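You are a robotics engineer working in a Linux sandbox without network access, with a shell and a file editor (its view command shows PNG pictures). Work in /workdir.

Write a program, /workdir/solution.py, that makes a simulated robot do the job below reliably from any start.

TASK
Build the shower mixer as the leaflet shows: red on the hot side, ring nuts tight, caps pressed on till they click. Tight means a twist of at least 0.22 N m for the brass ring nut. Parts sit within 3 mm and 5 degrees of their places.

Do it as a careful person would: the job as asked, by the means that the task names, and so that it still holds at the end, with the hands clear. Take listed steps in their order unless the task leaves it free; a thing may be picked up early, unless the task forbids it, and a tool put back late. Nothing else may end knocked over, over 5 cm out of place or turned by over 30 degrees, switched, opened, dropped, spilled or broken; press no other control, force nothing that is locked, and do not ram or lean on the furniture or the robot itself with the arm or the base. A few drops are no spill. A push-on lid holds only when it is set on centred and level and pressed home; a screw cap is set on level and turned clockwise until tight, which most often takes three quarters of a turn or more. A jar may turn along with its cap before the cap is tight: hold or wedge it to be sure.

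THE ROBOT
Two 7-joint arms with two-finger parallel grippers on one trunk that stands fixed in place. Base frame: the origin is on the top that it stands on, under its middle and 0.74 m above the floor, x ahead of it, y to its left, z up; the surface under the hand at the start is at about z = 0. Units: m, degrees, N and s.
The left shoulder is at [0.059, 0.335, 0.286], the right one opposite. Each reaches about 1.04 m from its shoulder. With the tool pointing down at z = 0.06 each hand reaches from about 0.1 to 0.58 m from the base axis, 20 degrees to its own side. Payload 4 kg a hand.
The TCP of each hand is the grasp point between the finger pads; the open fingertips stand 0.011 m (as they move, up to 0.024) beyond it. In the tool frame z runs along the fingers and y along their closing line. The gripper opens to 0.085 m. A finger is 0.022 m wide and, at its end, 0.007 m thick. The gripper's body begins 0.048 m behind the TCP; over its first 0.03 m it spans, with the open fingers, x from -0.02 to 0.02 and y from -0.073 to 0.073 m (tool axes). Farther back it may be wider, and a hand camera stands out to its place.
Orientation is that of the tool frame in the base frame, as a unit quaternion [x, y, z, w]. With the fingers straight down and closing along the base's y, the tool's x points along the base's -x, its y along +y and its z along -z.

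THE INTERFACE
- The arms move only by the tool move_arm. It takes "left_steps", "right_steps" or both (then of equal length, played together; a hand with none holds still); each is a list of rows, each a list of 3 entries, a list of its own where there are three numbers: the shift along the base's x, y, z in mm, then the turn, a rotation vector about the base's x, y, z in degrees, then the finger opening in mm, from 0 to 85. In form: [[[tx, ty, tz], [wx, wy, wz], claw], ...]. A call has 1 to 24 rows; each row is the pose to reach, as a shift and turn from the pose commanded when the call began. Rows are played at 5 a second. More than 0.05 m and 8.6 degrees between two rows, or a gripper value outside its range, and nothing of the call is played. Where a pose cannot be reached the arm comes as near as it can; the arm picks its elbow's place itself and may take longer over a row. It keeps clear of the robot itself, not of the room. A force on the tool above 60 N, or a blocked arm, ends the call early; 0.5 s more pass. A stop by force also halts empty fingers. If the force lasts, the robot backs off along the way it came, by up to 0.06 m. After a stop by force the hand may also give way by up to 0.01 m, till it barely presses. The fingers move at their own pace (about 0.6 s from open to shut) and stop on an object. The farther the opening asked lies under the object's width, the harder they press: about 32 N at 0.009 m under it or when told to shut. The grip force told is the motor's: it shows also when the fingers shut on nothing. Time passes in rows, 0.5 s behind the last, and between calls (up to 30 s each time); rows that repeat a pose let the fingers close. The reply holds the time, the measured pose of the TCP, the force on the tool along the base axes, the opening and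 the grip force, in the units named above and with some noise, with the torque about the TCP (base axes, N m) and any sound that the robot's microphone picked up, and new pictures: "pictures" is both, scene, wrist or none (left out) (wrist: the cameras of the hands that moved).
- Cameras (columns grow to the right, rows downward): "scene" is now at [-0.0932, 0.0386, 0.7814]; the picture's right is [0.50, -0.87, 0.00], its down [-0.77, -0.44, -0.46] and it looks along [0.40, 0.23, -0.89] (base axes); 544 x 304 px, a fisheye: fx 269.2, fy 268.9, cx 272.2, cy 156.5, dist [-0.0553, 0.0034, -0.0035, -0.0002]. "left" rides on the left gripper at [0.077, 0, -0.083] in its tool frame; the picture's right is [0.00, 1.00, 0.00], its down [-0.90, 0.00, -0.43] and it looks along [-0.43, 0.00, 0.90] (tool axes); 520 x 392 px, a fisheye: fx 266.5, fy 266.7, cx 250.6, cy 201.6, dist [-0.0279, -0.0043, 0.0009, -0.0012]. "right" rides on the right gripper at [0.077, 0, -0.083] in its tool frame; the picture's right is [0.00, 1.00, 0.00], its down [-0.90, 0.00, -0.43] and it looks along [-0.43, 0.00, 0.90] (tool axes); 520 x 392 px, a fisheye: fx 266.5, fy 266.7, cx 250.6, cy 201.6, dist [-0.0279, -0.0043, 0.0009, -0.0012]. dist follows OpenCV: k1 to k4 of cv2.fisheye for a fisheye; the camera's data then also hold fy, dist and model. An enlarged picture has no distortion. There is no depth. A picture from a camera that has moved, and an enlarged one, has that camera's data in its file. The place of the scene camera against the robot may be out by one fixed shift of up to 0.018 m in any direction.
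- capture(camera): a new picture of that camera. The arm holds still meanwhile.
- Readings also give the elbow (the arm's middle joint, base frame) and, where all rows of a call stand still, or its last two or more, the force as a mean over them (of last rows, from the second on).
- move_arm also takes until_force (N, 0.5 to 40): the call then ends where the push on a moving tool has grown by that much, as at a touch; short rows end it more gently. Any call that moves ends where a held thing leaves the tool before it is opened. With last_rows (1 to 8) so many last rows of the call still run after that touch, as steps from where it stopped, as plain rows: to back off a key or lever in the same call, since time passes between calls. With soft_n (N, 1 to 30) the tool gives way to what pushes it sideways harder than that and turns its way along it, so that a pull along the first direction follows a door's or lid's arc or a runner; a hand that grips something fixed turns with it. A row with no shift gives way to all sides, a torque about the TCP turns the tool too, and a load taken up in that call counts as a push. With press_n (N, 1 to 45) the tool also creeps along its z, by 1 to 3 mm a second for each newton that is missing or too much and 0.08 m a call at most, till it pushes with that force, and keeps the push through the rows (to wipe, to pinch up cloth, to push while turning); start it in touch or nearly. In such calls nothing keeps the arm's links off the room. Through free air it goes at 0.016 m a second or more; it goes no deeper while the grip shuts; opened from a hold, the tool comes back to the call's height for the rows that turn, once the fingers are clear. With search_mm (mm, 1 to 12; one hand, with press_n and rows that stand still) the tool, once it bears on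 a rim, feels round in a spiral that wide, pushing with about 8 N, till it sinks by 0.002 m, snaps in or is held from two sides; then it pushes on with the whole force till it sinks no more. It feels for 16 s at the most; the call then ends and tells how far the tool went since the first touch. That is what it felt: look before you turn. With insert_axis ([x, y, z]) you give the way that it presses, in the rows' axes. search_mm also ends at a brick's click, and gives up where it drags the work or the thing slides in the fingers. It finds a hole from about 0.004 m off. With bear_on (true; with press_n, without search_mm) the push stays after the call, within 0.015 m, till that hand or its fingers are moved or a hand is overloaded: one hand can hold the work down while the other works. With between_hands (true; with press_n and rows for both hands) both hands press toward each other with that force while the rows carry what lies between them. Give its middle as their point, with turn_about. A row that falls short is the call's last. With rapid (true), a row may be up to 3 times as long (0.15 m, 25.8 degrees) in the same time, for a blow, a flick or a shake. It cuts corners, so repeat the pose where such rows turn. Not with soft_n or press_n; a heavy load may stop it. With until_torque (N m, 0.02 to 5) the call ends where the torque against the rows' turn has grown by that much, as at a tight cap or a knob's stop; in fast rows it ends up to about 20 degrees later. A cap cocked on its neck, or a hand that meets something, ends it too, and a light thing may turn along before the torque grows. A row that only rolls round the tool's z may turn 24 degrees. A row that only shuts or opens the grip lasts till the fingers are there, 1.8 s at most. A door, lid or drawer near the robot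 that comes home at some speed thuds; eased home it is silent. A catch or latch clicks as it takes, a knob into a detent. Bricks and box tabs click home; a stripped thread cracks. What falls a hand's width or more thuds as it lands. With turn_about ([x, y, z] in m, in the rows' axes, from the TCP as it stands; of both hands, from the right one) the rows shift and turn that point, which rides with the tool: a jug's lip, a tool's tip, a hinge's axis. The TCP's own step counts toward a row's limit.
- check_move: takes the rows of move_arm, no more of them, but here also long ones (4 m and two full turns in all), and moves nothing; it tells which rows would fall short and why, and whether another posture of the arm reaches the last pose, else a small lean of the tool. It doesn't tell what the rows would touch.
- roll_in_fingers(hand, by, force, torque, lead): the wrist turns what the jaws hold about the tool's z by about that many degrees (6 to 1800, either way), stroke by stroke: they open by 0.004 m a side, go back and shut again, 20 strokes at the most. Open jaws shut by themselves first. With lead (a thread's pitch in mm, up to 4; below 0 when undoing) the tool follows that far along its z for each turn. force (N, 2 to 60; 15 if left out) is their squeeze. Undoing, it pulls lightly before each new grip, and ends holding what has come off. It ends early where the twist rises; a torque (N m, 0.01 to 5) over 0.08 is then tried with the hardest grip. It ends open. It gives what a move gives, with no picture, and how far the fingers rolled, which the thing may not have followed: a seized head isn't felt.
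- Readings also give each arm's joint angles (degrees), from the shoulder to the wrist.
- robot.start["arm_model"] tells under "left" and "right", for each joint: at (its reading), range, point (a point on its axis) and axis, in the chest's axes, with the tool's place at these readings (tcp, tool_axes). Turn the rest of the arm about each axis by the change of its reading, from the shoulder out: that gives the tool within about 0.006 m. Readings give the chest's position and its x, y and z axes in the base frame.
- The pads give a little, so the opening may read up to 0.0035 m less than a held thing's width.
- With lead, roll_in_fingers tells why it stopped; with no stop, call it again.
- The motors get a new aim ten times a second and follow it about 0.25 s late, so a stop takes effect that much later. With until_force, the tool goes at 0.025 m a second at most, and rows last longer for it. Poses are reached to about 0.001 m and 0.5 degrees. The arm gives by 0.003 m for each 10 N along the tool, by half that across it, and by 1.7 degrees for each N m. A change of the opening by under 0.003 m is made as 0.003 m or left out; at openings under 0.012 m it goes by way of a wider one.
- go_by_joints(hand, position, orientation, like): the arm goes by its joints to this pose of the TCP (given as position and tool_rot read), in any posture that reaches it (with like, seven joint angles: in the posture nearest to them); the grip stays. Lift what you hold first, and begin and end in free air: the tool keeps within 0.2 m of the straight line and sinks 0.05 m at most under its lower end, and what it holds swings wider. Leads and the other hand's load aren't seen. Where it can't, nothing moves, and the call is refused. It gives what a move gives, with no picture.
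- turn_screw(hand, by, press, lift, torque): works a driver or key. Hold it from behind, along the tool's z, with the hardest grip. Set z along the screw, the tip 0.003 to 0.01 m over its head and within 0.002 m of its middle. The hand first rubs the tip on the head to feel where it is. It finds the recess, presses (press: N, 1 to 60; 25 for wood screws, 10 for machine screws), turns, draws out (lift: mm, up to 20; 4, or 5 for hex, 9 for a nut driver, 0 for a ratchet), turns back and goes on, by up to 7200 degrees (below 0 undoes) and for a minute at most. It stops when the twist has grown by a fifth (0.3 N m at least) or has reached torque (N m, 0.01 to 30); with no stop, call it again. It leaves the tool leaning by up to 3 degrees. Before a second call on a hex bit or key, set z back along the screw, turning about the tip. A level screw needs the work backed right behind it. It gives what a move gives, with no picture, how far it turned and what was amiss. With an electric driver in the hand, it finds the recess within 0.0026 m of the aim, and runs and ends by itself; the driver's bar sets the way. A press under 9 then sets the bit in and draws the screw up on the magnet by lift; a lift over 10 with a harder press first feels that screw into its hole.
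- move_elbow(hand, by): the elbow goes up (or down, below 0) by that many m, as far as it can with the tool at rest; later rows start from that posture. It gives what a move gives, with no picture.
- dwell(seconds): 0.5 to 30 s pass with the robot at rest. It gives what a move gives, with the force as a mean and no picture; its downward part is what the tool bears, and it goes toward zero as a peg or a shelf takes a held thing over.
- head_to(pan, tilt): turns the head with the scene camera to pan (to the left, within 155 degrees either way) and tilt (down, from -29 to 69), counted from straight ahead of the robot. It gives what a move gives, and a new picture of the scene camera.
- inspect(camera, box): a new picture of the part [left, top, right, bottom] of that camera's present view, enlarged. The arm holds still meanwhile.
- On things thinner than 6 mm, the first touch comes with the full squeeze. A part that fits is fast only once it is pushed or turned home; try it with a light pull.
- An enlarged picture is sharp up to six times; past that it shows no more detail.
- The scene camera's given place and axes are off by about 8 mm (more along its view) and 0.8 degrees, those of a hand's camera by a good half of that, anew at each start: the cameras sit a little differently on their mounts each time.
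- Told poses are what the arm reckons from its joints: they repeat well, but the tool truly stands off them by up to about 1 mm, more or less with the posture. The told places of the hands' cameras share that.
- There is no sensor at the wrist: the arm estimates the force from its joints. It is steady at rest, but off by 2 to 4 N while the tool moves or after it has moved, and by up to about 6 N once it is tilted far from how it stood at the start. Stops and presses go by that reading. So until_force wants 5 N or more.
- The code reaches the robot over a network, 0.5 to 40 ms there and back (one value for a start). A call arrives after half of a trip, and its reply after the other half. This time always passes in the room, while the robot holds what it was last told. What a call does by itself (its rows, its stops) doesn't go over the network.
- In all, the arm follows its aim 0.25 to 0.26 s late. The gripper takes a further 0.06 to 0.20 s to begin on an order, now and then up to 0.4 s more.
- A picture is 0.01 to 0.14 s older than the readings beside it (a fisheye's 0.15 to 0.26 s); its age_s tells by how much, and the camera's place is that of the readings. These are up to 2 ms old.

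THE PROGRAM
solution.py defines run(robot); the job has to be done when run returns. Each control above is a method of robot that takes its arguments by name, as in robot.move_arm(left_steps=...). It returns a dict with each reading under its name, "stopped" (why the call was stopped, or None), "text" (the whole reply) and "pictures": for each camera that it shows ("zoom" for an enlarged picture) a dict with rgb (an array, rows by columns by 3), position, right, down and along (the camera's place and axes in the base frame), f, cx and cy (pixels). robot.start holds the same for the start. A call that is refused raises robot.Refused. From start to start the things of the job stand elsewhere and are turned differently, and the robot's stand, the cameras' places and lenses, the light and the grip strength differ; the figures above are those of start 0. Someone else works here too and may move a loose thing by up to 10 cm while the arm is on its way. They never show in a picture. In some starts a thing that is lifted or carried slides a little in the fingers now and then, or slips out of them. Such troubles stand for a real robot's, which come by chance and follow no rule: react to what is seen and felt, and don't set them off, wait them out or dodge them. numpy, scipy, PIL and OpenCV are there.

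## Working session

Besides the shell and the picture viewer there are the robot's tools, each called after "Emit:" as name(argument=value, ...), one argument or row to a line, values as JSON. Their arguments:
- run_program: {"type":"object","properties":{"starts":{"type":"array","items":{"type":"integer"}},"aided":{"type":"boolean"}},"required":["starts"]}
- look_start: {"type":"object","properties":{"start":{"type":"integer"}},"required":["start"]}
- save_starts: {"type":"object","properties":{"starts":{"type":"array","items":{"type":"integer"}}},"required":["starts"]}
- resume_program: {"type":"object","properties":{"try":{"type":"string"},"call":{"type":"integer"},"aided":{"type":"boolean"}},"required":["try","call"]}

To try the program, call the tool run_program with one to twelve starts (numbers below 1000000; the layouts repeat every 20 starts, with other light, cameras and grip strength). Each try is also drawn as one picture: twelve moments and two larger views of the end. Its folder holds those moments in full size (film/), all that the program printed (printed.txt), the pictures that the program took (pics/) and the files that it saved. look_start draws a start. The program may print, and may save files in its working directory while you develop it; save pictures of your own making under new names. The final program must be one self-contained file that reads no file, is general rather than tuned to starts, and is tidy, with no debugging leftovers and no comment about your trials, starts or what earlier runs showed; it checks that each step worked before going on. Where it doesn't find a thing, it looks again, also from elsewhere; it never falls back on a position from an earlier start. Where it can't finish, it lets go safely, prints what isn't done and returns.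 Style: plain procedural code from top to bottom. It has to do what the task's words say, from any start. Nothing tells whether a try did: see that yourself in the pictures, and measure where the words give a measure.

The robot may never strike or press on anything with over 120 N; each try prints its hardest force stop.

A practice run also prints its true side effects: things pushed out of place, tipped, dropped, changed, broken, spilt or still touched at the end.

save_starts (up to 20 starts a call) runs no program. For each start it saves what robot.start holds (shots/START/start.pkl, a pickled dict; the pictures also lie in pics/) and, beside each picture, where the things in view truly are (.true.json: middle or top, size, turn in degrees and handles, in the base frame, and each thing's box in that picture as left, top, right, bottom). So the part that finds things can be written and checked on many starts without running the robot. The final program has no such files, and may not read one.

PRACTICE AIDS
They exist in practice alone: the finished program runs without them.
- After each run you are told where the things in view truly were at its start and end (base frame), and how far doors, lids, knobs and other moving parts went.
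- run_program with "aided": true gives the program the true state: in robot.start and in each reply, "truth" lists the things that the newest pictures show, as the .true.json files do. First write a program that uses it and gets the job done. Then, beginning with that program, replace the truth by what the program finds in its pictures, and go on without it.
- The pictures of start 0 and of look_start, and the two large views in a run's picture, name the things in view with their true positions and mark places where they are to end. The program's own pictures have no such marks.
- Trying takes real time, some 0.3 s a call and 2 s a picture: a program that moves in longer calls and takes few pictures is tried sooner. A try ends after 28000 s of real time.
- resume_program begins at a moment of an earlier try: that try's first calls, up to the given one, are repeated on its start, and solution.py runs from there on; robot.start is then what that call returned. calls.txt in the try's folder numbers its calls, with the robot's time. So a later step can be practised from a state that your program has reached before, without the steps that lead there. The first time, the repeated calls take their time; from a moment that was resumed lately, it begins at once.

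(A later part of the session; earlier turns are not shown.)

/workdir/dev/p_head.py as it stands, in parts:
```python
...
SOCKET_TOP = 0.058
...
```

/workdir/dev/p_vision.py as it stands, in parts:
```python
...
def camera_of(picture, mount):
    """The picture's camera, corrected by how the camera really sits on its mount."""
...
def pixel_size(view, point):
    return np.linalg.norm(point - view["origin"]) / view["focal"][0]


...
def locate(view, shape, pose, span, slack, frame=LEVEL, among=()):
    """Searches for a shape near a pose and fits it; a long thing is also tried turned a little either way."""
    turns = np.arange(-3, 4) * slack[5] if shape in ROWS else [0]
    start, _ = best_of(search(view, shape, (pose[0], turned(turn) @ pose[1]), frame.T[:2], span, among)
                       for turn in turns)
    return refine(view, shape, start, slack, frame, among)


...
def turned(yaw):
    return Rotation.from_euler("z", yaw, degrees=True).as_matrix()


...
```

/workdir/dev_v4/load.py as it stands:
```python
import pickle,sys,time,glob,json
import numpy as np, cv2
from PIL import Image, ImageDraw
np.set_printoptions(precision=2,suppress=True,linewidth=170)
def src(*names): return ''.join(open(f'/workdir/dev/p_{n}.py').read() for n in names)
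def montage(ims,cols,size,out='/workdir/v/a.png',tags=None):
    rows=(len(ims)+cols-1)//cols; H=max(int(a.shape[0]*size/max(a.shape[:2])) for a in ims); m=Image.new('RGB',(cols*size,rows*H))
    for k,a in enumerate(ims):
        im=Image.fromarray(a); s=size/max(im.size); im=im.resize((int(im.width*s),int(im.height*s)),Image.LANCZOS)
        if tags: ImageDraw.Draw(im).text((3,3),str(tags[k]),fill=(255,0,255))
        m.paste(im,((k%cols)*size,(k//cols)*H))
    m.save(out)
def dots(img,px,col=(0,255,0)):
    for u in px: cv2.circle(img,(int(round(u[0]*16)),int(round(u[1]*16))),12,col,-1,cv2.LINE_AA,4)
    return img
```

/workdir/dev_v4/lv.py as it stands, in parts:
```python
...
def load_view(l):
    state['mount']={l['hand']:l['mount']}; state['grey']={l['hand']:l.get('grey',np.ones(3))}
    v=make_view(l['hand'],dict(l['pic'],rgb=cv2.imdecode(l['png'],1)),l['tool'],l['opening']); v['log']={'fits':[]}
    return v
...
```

```bash
cd /workdir; cat dev/an.py; python3 dev/an.py 036 2>&1 | cut -c1-230 | head -150
```

```text
# an.py RUN... : anomalies of runs
import sys,re,glob
def nums(s): return [float(x) for x in re.findall(r'-?\d+\.?\d*(?:e-?\d+)?',s)]
for d in sorted(sum([glob.glob(f'/workdir/runs/{a}*') for a in sys.argv[1:]],[])):
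    print('==',d.split('/')[-1]); step=''; view=''; plans=0
    for l in open(d+'/log.txt'):
        l=l.rstrip(); out=None
        if ' view ' in l and not l.startswith('#'): view=l.split()[-1]
        if l.startswith('# CHECKPOINT'): step=l.split()[2]
        elif l.startswith('# sight'):
            n=nums(l[l.index('['):])
            if n[-1]<0.6 or max(map(abs,n[3:6]))>3.5: out=l
        elif l.startswith('# held'):
            n=nums(l[l.index('['):])
            if n[-1]<0.62 or max(map(abs,n[:3]))>1.6 or max(map(abs,n[3:6]))>1.5: out=l
        elif l.startswith('# target'):
            n=nums(l)
            if n[-1]<0.55 or max(map(abs,n[:3]))>2.5: out=l
        elif l.startswith('# check'):
            n=nums(l)
            if n[-1]<0.6 or max(map(abs,n[:2]))>2.5 or (abs(n[2])>2 and not 4<n[2]<7) or max(map(abs,n[3:6]))>2: out=l
        elif l.startswith('# mount'):
            if nums(l)[-1]>4.5: out=l
        elif l.startswith('# cal'):
            if nums(l)[-1]<0.6: out=l
        elif l.startswith('# plan'):
            m=re.search(r'\(\(([\d.inf]+)',l)
            if m and float(m.group(1))>90: out=l
        elif l.startswith('# scan'):
            if step: out=l[:60]
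        elif l.startswith(('# REF','# Trace','# !')) or 'Error' in l: out=l
        elif not l.startswith('#'):
            m=re.search(r'>> (.*)',l); x=m.group(1) if m else ''
            x=re.sub(r'stopped in row \d+ \(\w+ hand\): TOUCH|heard: snap|fingers rolled: [\d.]+|strokes: \d+|stopped: the twist at the wrist rose to the torque asked for|\|','',x).strip()
            if "'by': 0.3" in l: x=''
            if x or 'search_mm' in l: out=re.sub(r' F\[.*?w',' w',re.sub(r' j\[.*?\]','',l.split('>>')[0]))+' >> '+x.replace('hand out of reach approached as far as the arm can','OOR')
        if out: print(f'{step} v{view}',out[:260])
== 036_start111
s4 v34 179 move l t456.5 p[260.7 171.5 78.4] hd-115.9 ln14.9 rl-0.1 w41.6 g35.1 e0.68 {'press_n': 10 'search_mm': 3 'insert_axis': [0 0 -1]}  >> the left tool went since the first touch: [-0.0001 -0.0002 -0.0014]
s8 v57 # scan pl.sleeve[350, 25, 0]1.14 pl.handle[160, -45, 4]1.08 
s8 v60 # scan pl.sleeve[349, 27, 0]1.21 pl.handle[160, -45, 4]1.08 
== 036_start49
s2 v24 # held long cartridge [0.893 0.5908 2.325] [0.0896 0.3544 0] 0.7065
s5 v38 193 move r t539.0 p[279.1 377.3 151.0] hd120.2 ln14.9 rl-0.5 w31.7 g0.1 e0.48   >> stopped in row 6 (right hand): the held thing left the tool
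s5 v39 # scan br.nut[281, 381, 4]1.31 re.index [213, 345, 4]1.04 bl
s5 v40 # scan br.nut[281, 381, 4]1.31 re.index [213, 345, 4]1.04 bl
s5 v41 # scan pl.plate[356, -160, 12]1.32 pl.sleeve[280, -95, 4]1.2
s5 v42 # check [3.556 -2.02 0.4631] [0.1824 0.324 0.0499] 0.2295
s5 v43 # check [3.387 -2.721 -0.1404] [0.3078 0.1146 0.005143] 0.2475
s5 v44 # check [-1.13 -4.105 -0.08334] [0.1331 -0.01524 -0.02323] 0.2782
s5 v46 227 move r t607.3 p[278.5 378.6 157.7] hd75.1 ln15.1 rl-0.3 w31.4 g0.1 e0.52   >> stopped in row 6 (right hand): the held thing left the tool
s5 v47 # scan br.nut[281, 379, 4]1.32 re.index [213, 345, 4]1.02 bl
s5 v48 # scan br.nut[281, 379, 4]1.32 re.index [213, 345, 4]1.02 bl
s5 v49 # scan pl.plate[355, -160, 12]1.30 pl.sleeve[284, -164, 4]1.
s5 v50 # check [-0.01438 -3.605 1.06] [-0.04571 -0.02571 -0.002954] 0.2049
s5 v51 # check [0.6371 -3.629 -1.06] [0.1293 0.01019 0.02312] 0.2497
s5 v52 # check [-0.8332 -4.13 0.786] [0.135 -0.1662 0.00374] 0.2484
s11 v83 409 move l t1008.4 p[304.8 191.7 139.1] hd22.7 ln25.8 rl-0.1 w18.8 g29.2 e0.70 {'press_n': 10 'search_mm': 3 'insert_axis': [0 0 -1]}  >> the left tool went since the first touch: [-0.0014 0.0002 -0.0044]  stopped in row 1
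s13 v92 464 move l t1100.1 p[249.8 -245.9 160.0] hd-74.9 ln-0.1 rl-0.2 w18.5 g0.0 e0.57   >> stopped in row 6 (left hand): the held thing left the tool
s13 v93 # scan
s13 v94 # scan
s13 v95 # scan
s13 v96 # check [-3.718 -1.806 -0.774] [0.2253 0.2085 9.088e-05] 0.07753
s13 v97 # check [4.133 -2.752 -0.0003956] [0.3659 -0.1817 -0.0001098] 0.06202
s13 v98 # check [0.8845 0.195 0.008311] [0.134 0.26 0] 0.0644
s13 v99 # scan
s13 v100 # scan
s13 v101 # scan
s13 v135 # sight diverter cap [277 -1.559 11.46] [-2.519 -0.4589 -6.88] 92.2 0.3815
s13 v136 # sight diverter cap [280.1 0.5521 29.25] [0.5973 1.653 10.9] 93.29 0.38
s13 v137 # sight diverter cap [279 -0.6326 27.46] [-0.5016 0.468 9.117] 92.95 0.3936
s13 v138 # sight diverter cap [277.9 -0.2834 12.31] [-1.55 0.8172 -6.031] 93.11 0.3886
s13 v139 # sight diverter cap [278.3 -1.068 20.05] [-1.179 0.03222 1.711] 93.16 0.3775
s13 v140 # sight diverter cap [276 -0.4185 8.025] [-3.501 0.682 -10.32] 92.2 0.3604
s13 v141 # sight diverter cap [278.8 -0.8047 26.17] [-0.66 0.2958 7.83] 93.52 0.3838
s13 v142 # sight diverter cap [280.2 0.5823 28.64] [0.6723 1.683 10.3] 93.25 0.382
s13 v143 # scan
s13 v144 # scan
s13 v145 # scan
s13 v180 # sight diverter cap [200.4 -276.2 18.92] [1.536 0.6587 7.839] 89.77 0.6864
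s13 v183 # scan pl.divert[198, 20, 0]0.79
s13 v186 # held diverter cap [-0.5224 -0.1016 2.728] [0.04453 -0.3493 0] 0.7533
== 036_start50
 v5 # cal right [5.573 -0.09572 -7.363] 89.81 0.5823
 v5 # mount right [-0.5841 3.572 -10.91] [0.0415 -0.03601 0.1457] [311 119.1] 89.86 4.813
s2 v23 110 move l t227.7 p[350.6 439.0 179.0] hd15.1 ln0.2 rl-0.0 w4.8 g0.0 e0.70   >> stopped in row 6 (left hand): the held thing left the tool
s2 v24 # scan br.nut[278, 312, 4]1.30 br.nut[278, 380, 4]1.30 br.nu
s2 v25 # scan br.nut[278, 312, 4]1.10 pl.handle[218, -80, 4]0.85 br
s2 v26 # scan pl.plate[350, -165, 11]1.25 pl.sleeve[278, -160, 4]1.
s2 v27 # check [4.033 -3.749 0.3719] [-0.3464 -0.5943 0] 0.1756
s2 v28 # check [3.382 4.321 0.1341] [0.5472 -0.2704 -0.0002099] 0.1994
s2 v29 # check [4.575 -2.155 13.82] [-0.1975 -0.1243 -0.0001126] 0.1632
s5 v47 # target [0.2261 -0.4224 0.004993] 0.5435
s5 v49 # sight nut [311.3 43.83 52.85] [0.03292 -0.1207 0.03593] 0 0.566
s8 v62 # sight sleeve [277.6 -160.9 3.933] [-1.867 -1.015 -0.002888] 0 0.01341
s8 v63 # scan pl.handle[217, -80, 4]1.14 pl.sleeve[282, -231, 4]1.1
s13 v88 # held diverter cap [0.1041 0.2018 -0.4165] [0.167 -0.686 0] 0.6166
== 036_start52
s0 v16 # held long cartridge [-1.726 0.04876 0.09207] [-0.1242 0.6144 0] 0.6419
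s3 v27 133 move l t259.3 p[286.2 441.9 158.0] hd-89.9 ln10.0 rl0.2 w31.2 g0.1 e0.70   >> stopped in row 6 (left hand): the held thing left the tool
s3 v28 # scan br.nut[279, 304, 4]1.32 br.nut[287, 440, 4]1.30 br.nu
s3 v29 # scan br.nut[277, 304, 4]1.25 br.nut[287, 440, 4]1.30 br.nu
s3 v30 # scan pl.plate[350, -170, 12]1.33 pl.sleeve[278, -171, 4]1.
s3 v31 # check [3.831 1.725 4.817] [-0.1649 -0.05768 -0.06066] 0.3032
s3 v32 # check [-0.4579 3.925 0.1513] [-0.2225 0.05834 -0.04444] 0.2645
s3 v33 # check [4.369 2.595 0.2534] [-0.375 -0.1069 -0.0324] 0.2748
s11 v75 # held index cap [-1.904 -0.3532 1.312] [-0.2331 -0.2389 0] 0.7866
s11 v75 370 move l t947.3 p[305.5 192.7 141.0] hd15.6 ln21.1 rl1.0 w18.4 g34.3 e0.70 {'press_n': 10 'search_mm': 3 'insert_axis': [0 0 -1]}  >> the left tool went since the first touch: [-0.0007 -0.0008 0.0002]  stopped in row 10 
== 036_start54
== 036_start56
s0 v16 # held long cartridge [-0.05115 -0.09612 0.5759] [0.1261 0.5637 0] 0.6136
s3 v27 # sight nut [273.2 450.7 3.62] [0.7265 -3.069 0.03951] 0 0.05272
s3 v28 # scan br.nut[247, 438, 4]1.32 br.nut[274, 319, 4]1.32 br.nu
s11 v73 365 move l t890.2 p[306.0 192.4 139.0] hd22.7 ln25.6 rl0.4 w18.4 g28.3 e0.70 {'press_n': 10 'search_mm': 3 'insert_axis': [0 0 -1]}  >> the left tool went since the first touch: [-0.001 -0.0003 0.0]  stopped in row 10 (lef
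== 036_start57
s5 v38 # sight nut [281.9 383.7 3.5] [3.726 4.174 -0.009061] 0 0.02495
s5 v39 # scan br.nut[308, 429, 4]1.23 re.index [211, 344, 4]0.92 bl
s11 v71 # check [0.4063 -0.8152 2.26] [-0.1868 0.09899 -0.0002375] 0.8031
== 036_start58
 v5 # cal right [3.771 9.423 9.823] 90.16 0.5797
 v5 # cal right [6.318 6.316 9.319] 90.25 0.5759
 v5 # cal right [5.96 1.568 8.228] 88.27 0.4763
 v5 # cal right [1.391 4.117 0.5783] 90.05 0.5967
 v5 # cal right [1.55 2.843 0.5155] 90.21 0.598
 v5 # mount right [-1.389 -6.963 9.987] [-0.59 -0.9664 0.01631] [310.6 121.9] 89.91 5.042
s4 v33 # sight nut [277.6 312.3 5.469] [0.3079 -1.075 1.469] 0 0.5795
s4 v35 # held nut [0.4229 1.61 -0.6177] [0.6524 -1.008 0] 0.6729
s4 v35 # target [2.44 -0.05413 0.01099] 0.4538
s4 v35 178 move r t438.2 p[311.1 123.5 81.5] hd60.3 ln0.3 rl-1.0 w41.5 g33.4 e0.60 {'press_n': 10 'search_mm': 3 'insert_axis': [0 0 -1]}  >> the right tool went since the first touch: [0.0006 0.0012 -0.0007]  stopped in row 10 (r
s4 v35 179 move r t440.4 p[312.7 126.5 149.8] hd60.3 ln0.8 rl-1.0 w32.5 g0.1 e0.62   >> stopped in row 3 (right hand): the held thing left the tool
s4 v35 180 move r t441.1 p[304.7 114.4 147.4] hd60.3 ln0.8 rl-1.0 w32.5 g0.1 e0.63   >> stopped in row 1 (right hand): the held thing left the tool
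s4 v36 # scan br.nut[278, 380, 4]1.32 re.index [212, 345, 4]1.04 bl
s4 v37 # scan br.nut[278, 380, 4]1.32 re.index [212, 345, 4]1.04 bl
s4 v38 # scan pl.plate[358, -159, 11]1.33 pl.sleeve[287, -164, 4]1.
s4 v39 # check [-4.459 -2.239 0.5335] [-0.1285 -0.1206 0.009456] 0.07161
s4 v40 # check [-3.802 -2.956 0.9529] [-0.04096 0.1476 0.00801] 0.1064
s4 v41 # check [-4.405 -3.694 4.051] [0.1648 -0.01779 0.007145] 0.0719
s4 v42 # sight nut [276.4 379.8 5.35] [-1.223 -0.502 1.35] 0 0.4982
s4 v43 # scan br.nut[277, 380, 4]1.35 bl.index [212, 415, 4]0.98 re
s4 v45 # scan br.nut[277, 380, 4]1.29 bl.index [212, 415, 4]1.01 re
s4 v46 # sight nut [278.8 378.6 5.162] [1.281 -1.603 1.162] 0 0.4888
s4 v47 # scan br.nut[278, 380, 4]1.32 bl.index [212, 415, 4]0.98 re
s4 v48 # scan br.nut[278, 380, 4]1.36 re.index [212, 345, 4]1.05 bl
s4 v49 # scan br.nut[278, 380, 4]1.36 re.index [212, 345, 4]1.05 bl
s4 v50 # scan pl.plate[358, -159, 12]1.33 pl.sleeve[287, -165, 4]1.
s4 v56 # sight nut [272.8 377.9 0.8715] [0.4213 -2.244 4.383] 14.99 0.4702
s4 v57 # sight nut [277.7 381.4 3.109] [4.865 3.505 2.237] 13.74 0.2201
s4 v59 # sight nut [277.2 379.4 6.808] [1.968 3.444 6.688] 28.06 0.2476
s4 v60 # sight nut [277.5 380.9 3.353] [2.234 4.91 3.233] 0.2156 0.815
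s4 v61 # sight nut [281.5 377.9 7.835] [4.047 -2.968 4.482] 2.983 0.9281
s4 v63 # scan br.nut[171, 26, 0]1.34 pl.sleeve[279, -91, 4]1.13 pl.
s4 v64 # sight nut [173 21.64 1.327] [1.609 -4.747 1.327] 0 0.6678
s4 v66 # target [-1.809 2.311 -0.003913] 0.1447
s4 v66 309 move r t731.7 p[305.7 116.4 96.0] hd59.4 ln1.1 rl-0.1 w42.8 g36.0 e0.61 {'press_n': 10 'search_mm': 3 'insert_axis': [0 0 -1]}  >> the right tool went since the first touch: [-0.0028 -0.0051 -0.0097]  stopped in row 10 
s4 v67 # target [-2.005 0.6385 0.001553] 0.1922
s4 v67 316 move r t747.3 p[305.7 116.0 95.7] hd58.7 ln2.3 rl-0.4 w42.8 g36.7 e0.61 {'press_n': 10 'search_mm': 3 'insert_axis': [0 0 -1]}  >> the right tool went since the first touch: [-0.0024 -0.0053 -0.01]  stopped in row 10 (r
s4 v68 # target [-2.257 0.4204 0.007601] 0.1626
s4 v68 323 move r t763.2 p[304.8 115.2 95.4] hd59.7 ln3.5 rl-0.4 w42.8 g36.5 e0.62 {'press_n': 10 'search_mm': 3 'insert_axis': [0 0 -1]}  >> the right tool went since the first touch: [-0.0033 -0.0061 -0.0099]  stopped in row 10 
s4 v69 # target [-2.525 0.5558 0.002751] 0.1793
s4 v69 330 move r t779.1 p[304.6 115.2 95.2] hd59.0 ln4.8 rl-0.5 w42.8 g36.1 e0.62 {'press_n': 10 'search_mm': 3 'insert_axis': [0 0 -1]}  >> the right tool went since the first touch: [-0.003 -0.0058 -0.0099]  stopped in row 10 (
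s4 v70 # scan br.nut[174, 25, 0]1.32 pl.sleeve[279, -91, 4]1.14 pl.
s4 v71 # sight nut [175.4 21.74 -0.1449] [1.638 -3.74 -0.1449] 0 0.8098
s4 v73 # target [0.8525 1.04 -0.00128] 0.05073
s4 v73 359 move l t832.4 p[304.8 120.9 101.9] hd-60.0 ln0.3 rl-1.0 w42.8 g36.3 e0.68 {'press_n': 10 'search_mm': 3 'insert_axis': [0 0 -1]}  >> the left tool went since the first touch: [-0.0052 0.0005 -0.0162]  stopped in row 10 
s4 v74 # target [4.095 -0.2834 -0.00525] 0.0591
s4 v74 366 move l t847.4 p[304.5 120.8 102.0] hd-59.9 ln-0.3 rl-0.3 w42.8 g36.3 e0.68 {'press_n': 10 'search_mm': 3 'insert_axis': [0 0 -1]}  >> the left tool went since the first touch: [-0.0057 -0.0005 -0.0161]  stopped in row 1
s4 v75 # target [4.133 -0.4706 -0.004209] 0.06422
s4 v75 373 move l t862.3 p[306.2 118.6 101.5] hd-59.9 ln-2.0 rl-0.7 w42.8 g36.3 e0.67 {'press_n': 10 'search_mm': 3 'insert_axis': [0 0 -1]}  >> the left tool went since the first touch: [-0.0044 -0.0017 -0.016]  stopped in row 10
s4 v76 # target [0.6547 0.6347 -0.002141] 0.03793
s4 v76 380 move l t877.7 p[304.7 120.2 101.5] hd-60.0 ln-1.9 rl-0.1 w42.8 g35.8 e0.67 {'press_n': 10 'search_mm': 3 'insert_axis': [0 0 -1]}  >> the left tool went since the first touch: [-0.0053 -0.0005 -0.016]  stopped in row 10
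s4 v77 # scan br.nut[176, 21, 0]1.35 pl.sleeve[281, -95, 4]1.21 pl.
s4 v80 # target [-2.796 -1.503 0.001982] 0.1468
s4 v80 407 move l t929.6 p[307.0 118.7 101.2] hd-120.3 ln0.6 rl-0.2 w42.8 g36.6 e0.68 {'press_n': 10 'search_mm': 3 'insert_axis': [0 0 -1]}  >> the left tool went since the first touch: [-0.0043 -0.002 -0.0164]  stopped in row 10
s4 v81 # held nut [0.4009 -0.05524 -0.1626] [-0.1332 3.678 0] 0.7753
s4 v81 # target [-3.289 -1.662 -0.004257] 0.126
s4 v81 414 move l t944.8 p[307.4 117.2 100.8] hd-119.7 ln-3.5 rl-0.3 w42.8 g36.2 e0.67 {'press_n': 10 'search_mm': 3 'insert_axis': [0 0 -1]}  >> the left tool went since the first touch: [-0.0032 -0.0027 -0.0164]  stopped in row 
s4 v82 # held nut [1.261 0.1494 -0.2719] [-0.4141 6.929 -0.03623] 0.7517
s4 v82 # target [-2.822 -3.619 -0.002112] 0.1403
s4 v82 421 move l t958.2 p[306.2 117.2 100.6] hd-120.1 ln-10.3 rl0.3 w42.8 g36.3 e0.67 {'press_n': 10 'search_mm': 3 'insert_axis': [0 0 -1]}  >> the left tool went since the first touch: [-0.0043 -0.0011 -0.0162]  stopped in row 
s4 v83 # held nut [0.8661 0.1671 -0.6721] [-0.4454 6.191 -0.03897] 0.7455
s4 v83 # target [-4.474 -0.5503 0.001537] 0.1496
s4 v83 428 move l t982.8 p[310.6 116.4 114.2] hd-119.1 ln-16.6 rl1.1 w42.8 g35.6 e0.67 {'press_n': 10 'search_mm': 3 'insert_axis': [0 0 -1]}  >> the left tool went since the first touch: [0.0008 -0.0012 -0.0026]
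s4 v84 # scan br.nut[183, 18, 0]1.30 pl.sleeve[281, -94, 4]1.21 pl.
s4 v87 # held nut [0.1278 2.12 -0.405] [0.8148 -0.6431 0] 0.7562
s4 v87 # target [-4.669 -5.054 0.007399] 0.3011
s4 v87 457 move r t1044.6 p[301.6 116.0 95.6] hd119.0 ln0.8 rl-0.9 w41.5 g35.1 e0.61 {'press_n': 10 'search_mm': 3 'insert_axis': [0 0 -1]}  >> the right tool went since the first touch: [-0.0061 -0.0032 -0.0101]  stopped in row 1
s4 v88 # target [-2.497 -3.662 0.00263] 0.09638
```

```bash
cd /workdir; grep -n -E "^# (body|cal|mount)" runs/036_start58/log.txt | cut -c1-200; awk '/CHECKPOINT s0/{p=1} p{print} /^185 /{exit}' runs/036_start58/log.txt | grep -v " view " | sed -E 's/ j\[[^]]*\] e[0-9.]+//' | cut -c1-250 | grep -E "^#|^1(6[0-9]|7[0-9]|8[0-9]) " 
```

```text
5:# body [0.3089 0.1179 0.05011] 90.32 0.8373 (red, blue)
20:# cal right [3.771 9.423 9.823] 90.16 0.5797
21:# cal right [6.318 6.316 9.319] 90.25 0.5759
22:# cal right [5.96 1.568 8.228] 88.27 0.4763
23:# cal right [1.207 -1.317 12.25] 90.39 0.6582
24:# cal right [-3.248 3.129 10.71] 90.08 0.6289
25:# mount right [-1.398 -6.032 8.811] [-0.3176 -0.8986 -0.1259] [310.5 121.6] 90.04 3.023
26:# cal right [1.391 4.117 0.5783] 90.05 0.5967
27:# cal right [1.55 2.843 0.5155] 90.21 0.598
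28:# cal right [2.696 5.033 3.021] 89.88 0.7025
29:# cal right [1.955 4.566 4.662] 90.08 0.7768
30:# cal right [1.686 2.858 0.9435] 90.08 0.6482
31:# mount right [-1.389 -6.963 9.987] [-0.59 -0.9664 0.01631] [310.6 121.9] 89.91 5.042
47:# cal left [1.824 0.2083 -8.119] 90.21 0.8367
48:# cal left [-0.009806 -4.071 -8.269] 90.28 0.8348
49:# cal left [-3.894 -2.602 -7.881] 90.16 0.787
50:# cal left [-4.795 -0.4261 -8.364] 90.24 0.8103
51:# cal left [-3.238 1.728 -8.285] 90.29 0.8017
52:# mount left [-2.921 2.912 -7.584] [-0.1146 -0.09191 0.1571] [309.4 120.8] 90.06 1.008
53:# cal left [-1.412 -1.008 -0.06189] 90.04 0.8366
54:# cal left [-1.249 -1.153 -0.02601] 90.1 0.8348
55:# cal left [-0.9907 -0.8408 0.1925] 90 0.787
56:# cal left [-1.663 -1.114 -0.1236] 90.06 0.8099
57:# cal left [-1.041 -0.9483 -0.2378] 90.12 0.8017
58:# mount left [-2.866 2.756 -7.616] [-0.1519 -0.1067 0.159] [309.4 120.8] 90.06 0.952
# CHECKPOINT s0 54
# plan long cartridge [0.4036 0.2927 0] ((25.71, left, 0, 202.5, 330.1), (27.76, left, 10, 307.5, 360.1))
# sight long cartridge [403.5 292.4 0.119] [-0.06745 -0.3267 0.119] 0 0.8068
# sight long cartridge [403.5 292.4 0.5706] [0.01777 -0.01083 0.4516] 0 0.7862
# held long cartridge [-0.9062 -0.6332 0.299] [0.17 0.4304 0] 0.693
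# target [-0.1344 0.1872 0.01245] 0.7885
# foot [309.5 196.1 54.18]
# foot [309.7 195.7 36.98]
# foot [309.6 195.8 35.97]
# check [0.3872 -0.4712 -0.000114] [-0.09617 -0.01039 0] 0.8082
# CHECKPOINT s1 76
# plan short cartridge [0.3498 0.3207 0.004] ((21.68, left, 0, 0, 315.1), (22.42, left, 5, 45, 315.1))
# sight short cartridge [349.1 320.2 4.063] [-0.7285 -0.5235 0.06298] 0 0.7928
# sight short cartridge [349 320.5 4.357] [-0.1278 0.3378 0.2942] 0 0.7542
# held short cartridge [-0.1084 -0.4841 0.2599] [-0.004344 0.432 0] 0.7006
# target [-0.08393 0.2548 0.02244] 0.7621
# foot [309.5 120.6 52.4]
# foot [309.8 121 36.2]
# check [0.08567 -0.3346 0.506] [0.05545 0.3905 0.0002442] 0.765
# CHECKPOINT s2 98
# plan long cartridge [0.3498 0.4401 0.004] ((21.69, left, 0, 15, 307.6), (22.19, left, 5, 45, 315.1))
# sight long cartridge [349.2 440.2 4.033] [-0.613 0.1473 0.03283] 0 0.8126
# sight long cartridge [349.2 440.5 4.235] [-0.02992 0.2626 0.2026] 0 0.7762
# held long cartridge [-0.5217 -0.02681 -0.08325] [0.01928 0.352 0] 0.72
# target [-0.3654 0.1325 0.01234] 0.7862
# foot [309.3 46.14 54.42]
# foot [309.5 45.84 47.62]
# foot [309.3 45.74 39.82]
# foot [309.5 45.47 35.92]
# check [0.06714 -0.1714 -0.2529] [0.06602 0.2536 5.11e-05] 0.8018
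# CHECKPOINT s3 124
# plan nut [0.2773 0.3134 0.004] ((19.52, right, 15, 90, 435.1), (19.75, right, 10, 90, 435.1))
# plan nut [0.2774 0.4479 0.004] ((17.76, left, 10, 270, 285.1), (20.47, left, 5, 255, 285.1))
# plan nut [0.2775 0.3803 0.004] ((19.48, right, 15, 82.5, 435.1), (19.57, right, 20, 75, 435.1))
# sight nut [277.3 448.5 3.676] [-0.1876 0.6226 -0.3239] 0 0.7819
# sight nut [277.2 448.7 3.806] [-0.01684 0.1956 0.1294] 0 0.824
# held nut [0.06704 0.3529 -0.2866] [-0.1502 0.1129 0] 0.7832
# target [0.5264 -0.2165 0.003181] 0.8191
# foot [309.3 196.4 52.9]
# check [-0.4663 0.1553 4.496] [-0.04868 0.2828 -0.1016] 0.8086
# plan nut [0.3088 0.1961 0.0525] ((23.79, left, 0, 322.6, 285.1), (27.83, right, 0, 412.6, 435.1))
# sight nut [308.8 195.8 52.75] [-0.02834 -0.2651 0.2548] 0 0.7917
# sight nut [309 195.9 53.23] [0.1575 0.03519 0.4796] 0 0.7324
# check [0.3019 0.09063 0.256] [0.07492 0.1157 0.0007868] 0.8191
# CHECKPOINT s4 159
# plan nut [0.2773 0.3134 0.004] ((10.39, right, 0, 97.5, 420.1), (11.65, right, 5, 97.5, 435.1))
# plan nut [0.2775 0.3803 0.004] ((13.46, right, 10, 82.5, 435.1), (15.54, right, 15, 75, 435.1))
160 move l t395.6 p[309.2 194.4 189.6] hd-168.7 ln-0.7 rl0.2 F[-1.6 1.1 -2.6] T[-0.01 -0.26 -0.2] w75.6 g0.0  
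161 go_b l t400.7 p[318.7 605.7 346.4] hd20.0 ln-0.2 rl-0.2 F[0.0 0.1 -2.7] T[0.3 -0.03 -0.03] w75.6 g0.0  
162 go_b r t403.9 p[294.4 -276.2 216.5] hd40.7 ln0.1 rl0.1 F[1.1 -0.4 1.3] T[0.05 -0.03 0.16] w85.3 g0.1  
163 go_b r t409.0 p[277.1 313.1 189.2] hd97.5 ln-0.1 rl-0.2 F[-0.6 -1.6 2.4] T[0.26 -0.2 0.23] w85.3 g0.0  
# sight nut [277.6 312.3 5.469] [0.3079 -1.075 1.469] 0 0.5795
166 move r t412.0 p[277.9 312.2 51.5] hd97.5 ln-0.1 rl-0.1 F[-0.9 0.4 2.6] T[-0.12 -0.18 0.11] w53.3 g0.0  
# sight nut [279.3 315.7 7.646] [1.704 3.387 2.177] 0 0.6142
169 move r t414.8 p[279.0 316.1 32.4] hd97.5 ln-0.1 rl-0.2 F[0.1 -0.2 3.2] T[0.13 -0.11 0.25] w53.3 g0.0 {'until_force': 7} 
170 move r t417.0 p[278.8 316.1 33.7] hd97.5 ln-0.1 rl-0.2 F[-0.5 -0.6 3.8] T[0.21 -0.15 0.18] w42.5 g36.4  
171 move r t418.9 p[278.7 316.1 190.0] hd97.5 ln-0.1 rl-0.1 F[0.5 -0.6 1.6] T[0.08 0.02 0.18] w42.5 g36.2  
172 go_b r t422.3 p[294.9 95.4 190.7] hd59.9 ln-0.2 rl-0.3 F[0.0 -1.0 2.3] T[0.12 -0.14 0.13] w42.5 g36.3  
173 move r t423.4 p[294.5 95.8 144.2] hd59.9 ln-0.2 rl-0.3 F[-0.4 -1.4 1.2] T[0.2 -0.06 0.08] w42.5 g35.9  
# held nut [0.4229 1.61 -0.6177] [0.6524 -1.008 0] 0.6729
# target [2.44 -0.05413 0.01099] 0.4538
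176 move r t425.8 p[309.9 121.7 134.9] hd59.9 ln0.9 rl-0.7 F[-0.4 0.2 3.5] T[-0.01 -0.06 0.23] w42.5 g36.0  
177 move r t429.4 p[310.7 122.3 82.2] hd60.0 ln1.2 rl-0.7 F[-0.7 1.0 3.2] T[-0.18 -0.33 0.27] w42.5 g35.3 {'until_force': 7} >> stopped in row 16 (right hand): TOUCH
# foot [312.6 121.8 56.79]
178 move r t438.2 p[311.1 123.5 81.5] hd60.3 ln0.3 rl-1.0 F[-0.4 -0.6 3.7] T[0.09 -0.31 0.25] w41.5 g33.4 {'press_n': 10 'search_mm': 3 'insert_axis': [0 0 -1]} >> the right tool went since the first touch: [0.0006 0.0012 -0.0007] | stopped in row 10
# foot [313 122.6 56.09]
179 move r t440.4 p[312.7 126.5 149.8] hd60.3 ln0.8 rl-1.0 F[-1.2 -0.2 1.3] T[-0.1 -0.25 0.16] w32.5 g0.1  >> stopped in row 3 (right hand): the held thing left the tool
180 move r t441.1 p[304.7 114.4 147.4] hd60.3 ln0.8 rl-1.0 F[-0.4 -1.8 1.3] T[0.18 -0.18 0.17] w32.5 g0.1  >> stopped in row 1 (right hand): the held thing left the tool
181 move r t443.1 p[303.6 112.6 143.4] hd60.3 ln0.8 rl-1.0 F[0.4 -1.3 1.2] T[0.1 -0.07 0.21] w44.3 g0.1  
182 move r t444.0 p[304.5 112.7 170.6] hd60.2 ln0.8 rl-1.0 F[-0.6 -0.6 2.4] T[0.1 -0.28 0.22] w44.3 g0.1  
183 move r t444.7 p[304.2 112.4 190.7] hd60.3 ln0.8 rl-1.0 F[0.4 -1.5 1.9] T[0.17 -0.03 0.24] w44.3 g0.1  
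184 go_b r t447.9 p[299.7 -304.3 216.6] hd19.1 ln-0.2 rl-0.2 F[-0.9 -1.7 3.0] T[0.24 -0.19 0.24] w44.3 g0.0  
185 go_b r t450.9 p[318.9 -605.3 345.5] hd-20.0 ln-0.1 rl-0.1 F[-0.3 0.5 3.1] T[-0.2 -0.15 0.09] w44.3 g0.1  
```

```bash
cd /workdir; python3 dev/lv.py 036_start58 1:7 -r; for d in runs/0{26,32,36}_*; do echo -n "$(basename $d) "; grep -E "^# mount" $d/log.txt | awk '{printf "%s:%s ", $3, $NF}'; grep -E "^# cal" $d/log.txt | awk '{if(NR%10>5||NR%10==0) printf "%.2f ", $NF}'; echo; done
```

```text
026_start29 right:1.06 right:1.132 left:0.7849 left:0.7406 0.70 0.76 0.68 0.73 0.78 0.74 0.75 0.74 0.77 0.75 
026_start30 right:0.9888 right:0.6525 left:0.9314 left:0.9312 0.77 0.80 0.79 0.80 0.81 0.80 0.81 0.78 0.79 0.77 
026_start32 right:0.8837 right:0.9568 left:1.1 left:1.034 0.72 0.78 0.76 0.76 0.76 0.71 0.72 0.72 0.74 0.73 
026_start34 right:1.107 right:1.014 left:1.471 left:1.472 0.76 0.79 0.77 0.81 0.79 0.79 0.81 0.75 0.78 0.77 
026_start35 right:1.012 right:0.9422 left:1.154 left:1.165 0.78 0.81 0.81 0.80 0.82 0.83 0.82 0.77 0.79 0.77 
026_start36 right:0.5749 right:0.5502 left:1.027 left:1.024 0.77 0.80 0.79 0.81 0.82 0.82 0.81 0.75 0.79 0.77 
026_start37 right:1.053 right:1.062 left:0.8815 left:0.7856 0.76 0.81 0.78 0.79 0.78 0.75 0.74 0.73 0.76 0.74 
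026_start38 right:1.152 right:1.407 left:0.7561 left:0.8105 0.73 0.80 0.76 0.79 0.79 0.75 0.77 0.74 0.76 0.73 
026_start39 right:1.308 right:1.17 left:0.8728 left:0.8236 0.77 0.74 0.77 0.81 0.80 0.78 0.79 0.77 
026_start45 right:0.5672 right:0.7349 left:0.583 left:0.7012 0.71 0.77 0.75 0.75 0.78 0.74 0.74 0.72 0.75 0.73 
032_start40 right:3.034 right:1.234 left:0.9081 left:1.238 0.78 0.71 0.74 0.73 0.75 0.76 0.75 0.73 
032_start41 right:1.204 right:1.232 left:0.8414 left:0.7355 0.74 0.80 0.78 0.78 0.78 0.77 0.79 0.74 0.77 0.73 
032_start42 right:1.472 right:1.408 left:0.8676 left:0.8572 0.74 0.78 0.77 0.79 0.79 0.80 0.80 0.76 0.78 0.75 
032_start43 right:0.8049 right:0.7939 left:1.141 left:1.099 0.76 0.80 0.79 0.81 0.82 0.81 0.82 0.78 0.80 0.79 
032_start44 right:0.8221 right:0.9641 left:0.6764 left:0.6785 0.78 0.81 0.80 0.82 0.81 0.79 0.82 0.78 0.78 0.78 
032_start46 right:0.9826 right:0.9787 left:0.7847 left:0.9127 0.76 0.72 0.77 0.75 0.76 0.77 0.75 0.74 
032_start47 right:0.8215 right:0.8261 left:0.7331 left:0.7401 0.77 0.81 0.78 0.80 0.82 0.82 0.83 0.79 0.80 0.79 
032_start48 right:0.6919 right:0.7024 left:0.8485 left:0.8386 0.78 0.76 0.79 0.81 0.81 0.77 0.78 0.77 
032_start53 right:0.7823 right:0.7708 left:1.585 left:1.586 0.78 0.79 0.74 0.78 0.77 0.77 0.79 0.78 0.77 0.79 
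032_start55 right:1.148 right:1.152 left:1.307 left:1.116 0.79 0.77 0.79 0.82 0.82 0.78 0.79 0.78 
032_start59 right:0.4264 right:0.4738 left:0.7874 left:0.9593 0.78 0.76 0.79 0.82 0.83 0.79 0.81 0.79 
032_start91 right:0.536 right:0.6215 left:0.7702 left:0.759 0.79 0.78 0.80 0.78 0.80 0.75 0.78 0.75 
036_start111 right:0.7227 right:0.964 left:0.7084 left:0.8428 0.79 0.77 0.81 0.77 0.79 0.75 0.78 0.75 
036_start49 right:1.013 right:0.9176 left:0.6712 left:0.754 0.74 0.78 0.78 0.79 0.80 0.80 0.82 0.77 0.80 0.76 
036_start50 right:4.813 right:1.392 left:1.22 left:1.419 0.68 0.77 0.69 0.73 0.77 0.74 0.73 0.72 0.75 0.71 
036_start52 right:1.617 right:1.616 left:0.7605 left:0.6809 0.76 0.82 0.78 0.81 0.80 0.80 0.82 0.76 0.80 0.78 
036_start54 right:0.8361 right:0.8781 left:0.9573 left:0.9521 0.77 0.80 0.78 0.80 0.82 0.79 0.80 0.78 0.79 0.77 
036_start56 right:1.042 right:1.026 left:1.361 left:1.276 0.70 0.79 0.69 0.76 0.77 0.75 0.73 0.72 0.76 0.71 
036_start57 right:1.84 right:1.39 left:2.253 left:1.343 0.70 0.79 0.72 0.74 0.77 0.71 0.72 0.72 0.74 0.72 
036_start58 right:3.023 right:5.042 left:1.008 left:0.952 0.60 0.60 0.70 0.78 0.65 0.84 0.83 0.79 0.81 0.80 
036_start60 right:0.4597 right:0.4741 left:1.12 left:1.118 0.80 0.78 0.81 0.75 0.79 0.76 0.76 0.77 
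036_start63 right:0.8439 right:1.076 left:1.221 left:1.387 0.74 0.77 0.72 0.77 0.78 0.75 0.77 0.77 0.76 0.74 
```

View /workdir/v/a.png

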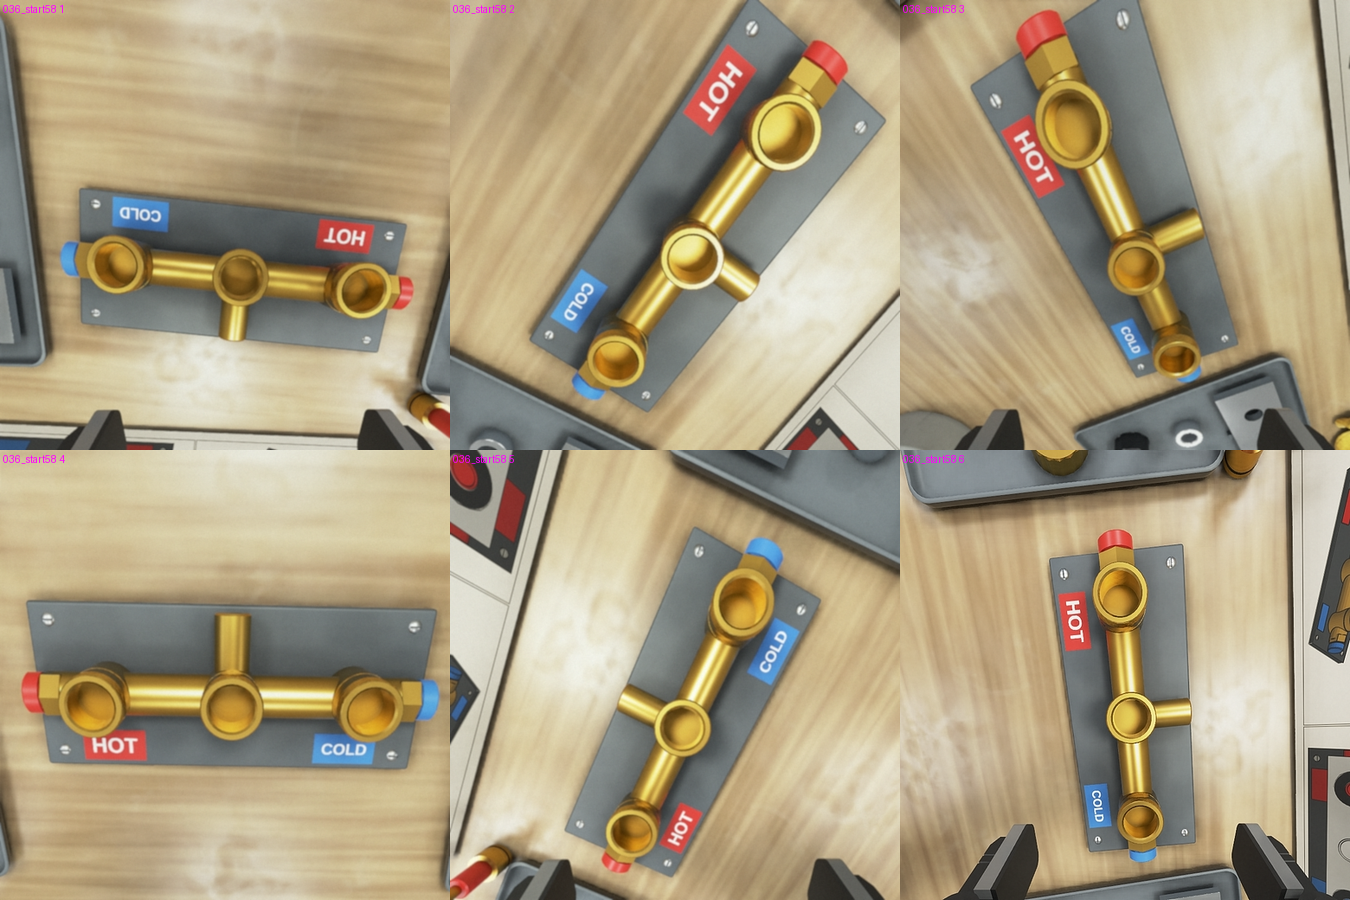

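```bash
cd /workdir; cat > dev/t23.py <<'EOF'
import sys; sys.path.insert(0,'/workdir/dev')
from lv import *
exec(src('bench'))
def note(*a): pass
run=sys.argv[1]; hand=sys.argv[2]
V=pickle.load(open(f'/workdir/runs/{run}/log.pkl','rb'))['views']
L=[l for l in V[1:12] if l['hand']==hand and abs(l['radius']-0.11)<1e-6]
B=np.array([0.31,0.12,SOCKET_TOP])
for l in L:
    v=load_view(l); v.update(camera_of(v['picture'],np.zeros(6)))
    ray=B-v['origin']; ray/=np.linalg.norm(ray)
    print(pixel_size(v,B)*1000)
    for d in np.arange(-0.02,0.021,0.004):
        (p,a),s=locate(v,'body',(B+d*ray,turned(90)),0.02,(0.005,0.005,0.008,1,1,2))
        print('  ',round(d*1000),((p-B)*1000).round(1),'depth',round((p-B)@ray*1000,1),Rotation.from_matrix(a).as_euler('ZYX',degrees=True).round(2),round(s,3))
EOF
python3 dev/t23.py 036_start58 right
```

```text
0.5699591912868855
   -20 [ 2.5  6.4 17.8] depth -17.6 [90.18 -1.12 -0.02] 0.561
   -16 [ 2.6  5.9 14.4] depth -14.3 [90.2  0.1 -0.1] 0.735
   -12 [ 2.6  5.9 14.4] depth -14.3 [90.2   0.11 -0.1 ] 0.735
   -8 [2.7 7.4 9.8] depth -9.6 [90.15 -0.93 -0.05] 0.578
   -4 [1.9 6.2 5.3] depth -5.1 [90.26 -0.02 -0.01] 0.485
   0 [ 2.3  4.3 -0.5] depth 0.6 [90.14  0.49 -0.03] 0.427
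   4 [ 2.5  4.5 -2.6] depth 2.8 [90.25  0.21 -0.01] 0.42
   8 [ 2.1  5.5 -7.8] depth 7.9 [90.19  0.01 -0.01] 0.38
   12 [  2.1   5.7 -10.7] depth 10.8 [90.09 -0.11 -0.02] 0.355
   16 [  2.2   4.3 -15.1] depth 15.2 [91.64  0.1   0.  ] 0.276
   20 [  2.2   4.4 -18.5] depth 18.6 [89.97  0.02  0.01] 0.247
0.4966347804854594
   -20 [ 4.5  3.8 15.3] depth -14.9 [90.23  0.31 -0.04] 0.764
   -16 [ 4.5  3.7 15. ] depth -14.7 [90.24  0.34 -0.04] 0.768
   -12 [ 4.5  3.7 15. ] depth -14.6 [90.24  0.35 -0.05] 0.768
   -8 [4.9 4.3 9.2] depth -9.1 [89.97 -0.72 -0.08] 0.584
   -4 [6.4 2.4 4.6] depth -4.0 [89.79 -0.17 -0.07] 0.476
   0 [5.8 1.8 2.8] depth -2.2 [89.92  0.05 -0.05] 0.451
   4 [ 5.6  0.9 -0.3] depth 0.9 [90.18  0.41  0.03] 0.424
   8 [ 6.  -0.4 -3.6] depth 4.4 [90.09  0.38  0.02] 0.381
   12 [ 7.1  0.5 -9.5] depth 10.2 [90.08 -0.11  0.02] 0.332
   16 [  7.5  -0.2 -12.6] depth 13.3 [89.9  -0.04  0.  ] 0.319
   20 [  7.8  -0.8 -14.9] depth 15.7 [88.51  0.02 -0.02] 0.302
0.5640315501724554
   -20 [ 6.1  2.6 16.3] depth -17.0 [90.03 -0.41 -0.01] 0.648
   -16 [ 5.8  1.9 14.4] depth -14.9 [90.22  0.25  0.03] 0.748
   -12 [ 5.8  1.9 14.3] depth -14.8 [90.23  0.24  0.03] 0.749
   -8 [ 5.4 -1.3  8.6] depth -8.4 [90.05  0.8   0.07] 0.511
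   -4 [ 5.6 -0.7  5.1] depth -5.3 [89.88  0.29 -0.08] 0.45
   0 [ 2.7 -4.   1.3] depth -0.3 [92.3   0.36  0.  ] 0.365
   4 [ 2.9 -5.5 -0.8] depth 2.1 [89.99  0.21 -0.08] 0.359
   8 [ 5.2  2.1 -8.2] depth 6.2 [90.37  0.05 -0.02] 0.278
   12 [  5.8   1.5 -10. ] depth 7.9 [92.13 -0.07 -0.01] 0.258
   16 [  4.8  -1.7 -13.9] depth 12.8 [90.26 -0.17  0.  ] 0.218
   20 [  4.3  -2.5 -15.5] depth 14.6 [91.54 -0.18 -0.02] 0.214
0.4970518525217449
   -20 [ 0.8 -3.  15.1] depth -14.8 [90.25 -0.06  0.06] 0.778
   -16 [ 0.7 -3.  15. ] depth -14.8 [90.25 -0.05  0.07] 0.779
   -12 [ 0.7 -3.  15. ] depth -14.7 [90.25 -0.05  0.07] 0.779
   -8 [ 0.1 -3.9 10.7] depth -10.5 [90.04  0.8   0.15] 0.591
   -4 [-0.7 -3.9  6.3] depth -5.9 [89.8   0.42  0.05] 0.505
   0 [-1.1 -3.1  1.8] depth -1.5 [89.97 -0.03 -0.01] 0.463
   4 [-2.  -3.7 -2.4] depth 2.8 [87.5   0.12 -0.05] 0.397
   8 [-2.5 -3.4 -4.8] depth 5.3 [87.53  0.04 -0.04] 0.384
   12 [-7.2 -2.6 -8.9] depth 10.3 [90.09  0.   -0.03] 0.328
   16 [ -8.5  -2.6 -13.7] depth 15.3 [89.56 -0.12  0.  ] 0.299
   20 [-10.1  -3.9 -19. ] depth 20.8 [89.89  0.    0.01] 0.28
0.5689675073126936
   -20 [-4.4  1.7 16.8] depth -16.7 [90.27  0.48 -0.03] 0.669
   -16 [-4.5  2.  14.9] depth -14.8 [90.27 -0.35 -0.03] 0.793
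   -12 [-4.5  2.  14.9] depth -14.8 [90.26 -0.35 -0.03] 0.793
   -8 [-4.2  1.  10.6] depth -10.6 [89.97  0.8  -0.02] 0.623
   -4 [-4.   2.4  5.3] depth -5.1 [89.78 -0.29 -0.01] 0.53
   0 [-4.   1.6  1.6] depth -1.5 [89.63  0.19 -0.02] 0.46
   4 [-4.5  0.9 -2.3] depth 2.4 [90.11  0.28 -0.02] 0.442
   8 [-4.3  1.5 -7.9] depth 8.0 [90.36 -0.12  0.  ] 0.398
   12 [ -3.6   1.6 -11.2] depth 11.3 [89.83 -0.05 -0.01] 0.38
   16 [ -3.    3.6 -14.4] depth 14.5 [89.91 -0.04 -0.01] 0.312
   20 [ -6.    3.5 -20.8] depth 21.0 [91.73  0.15 -0.01] 0.287
```

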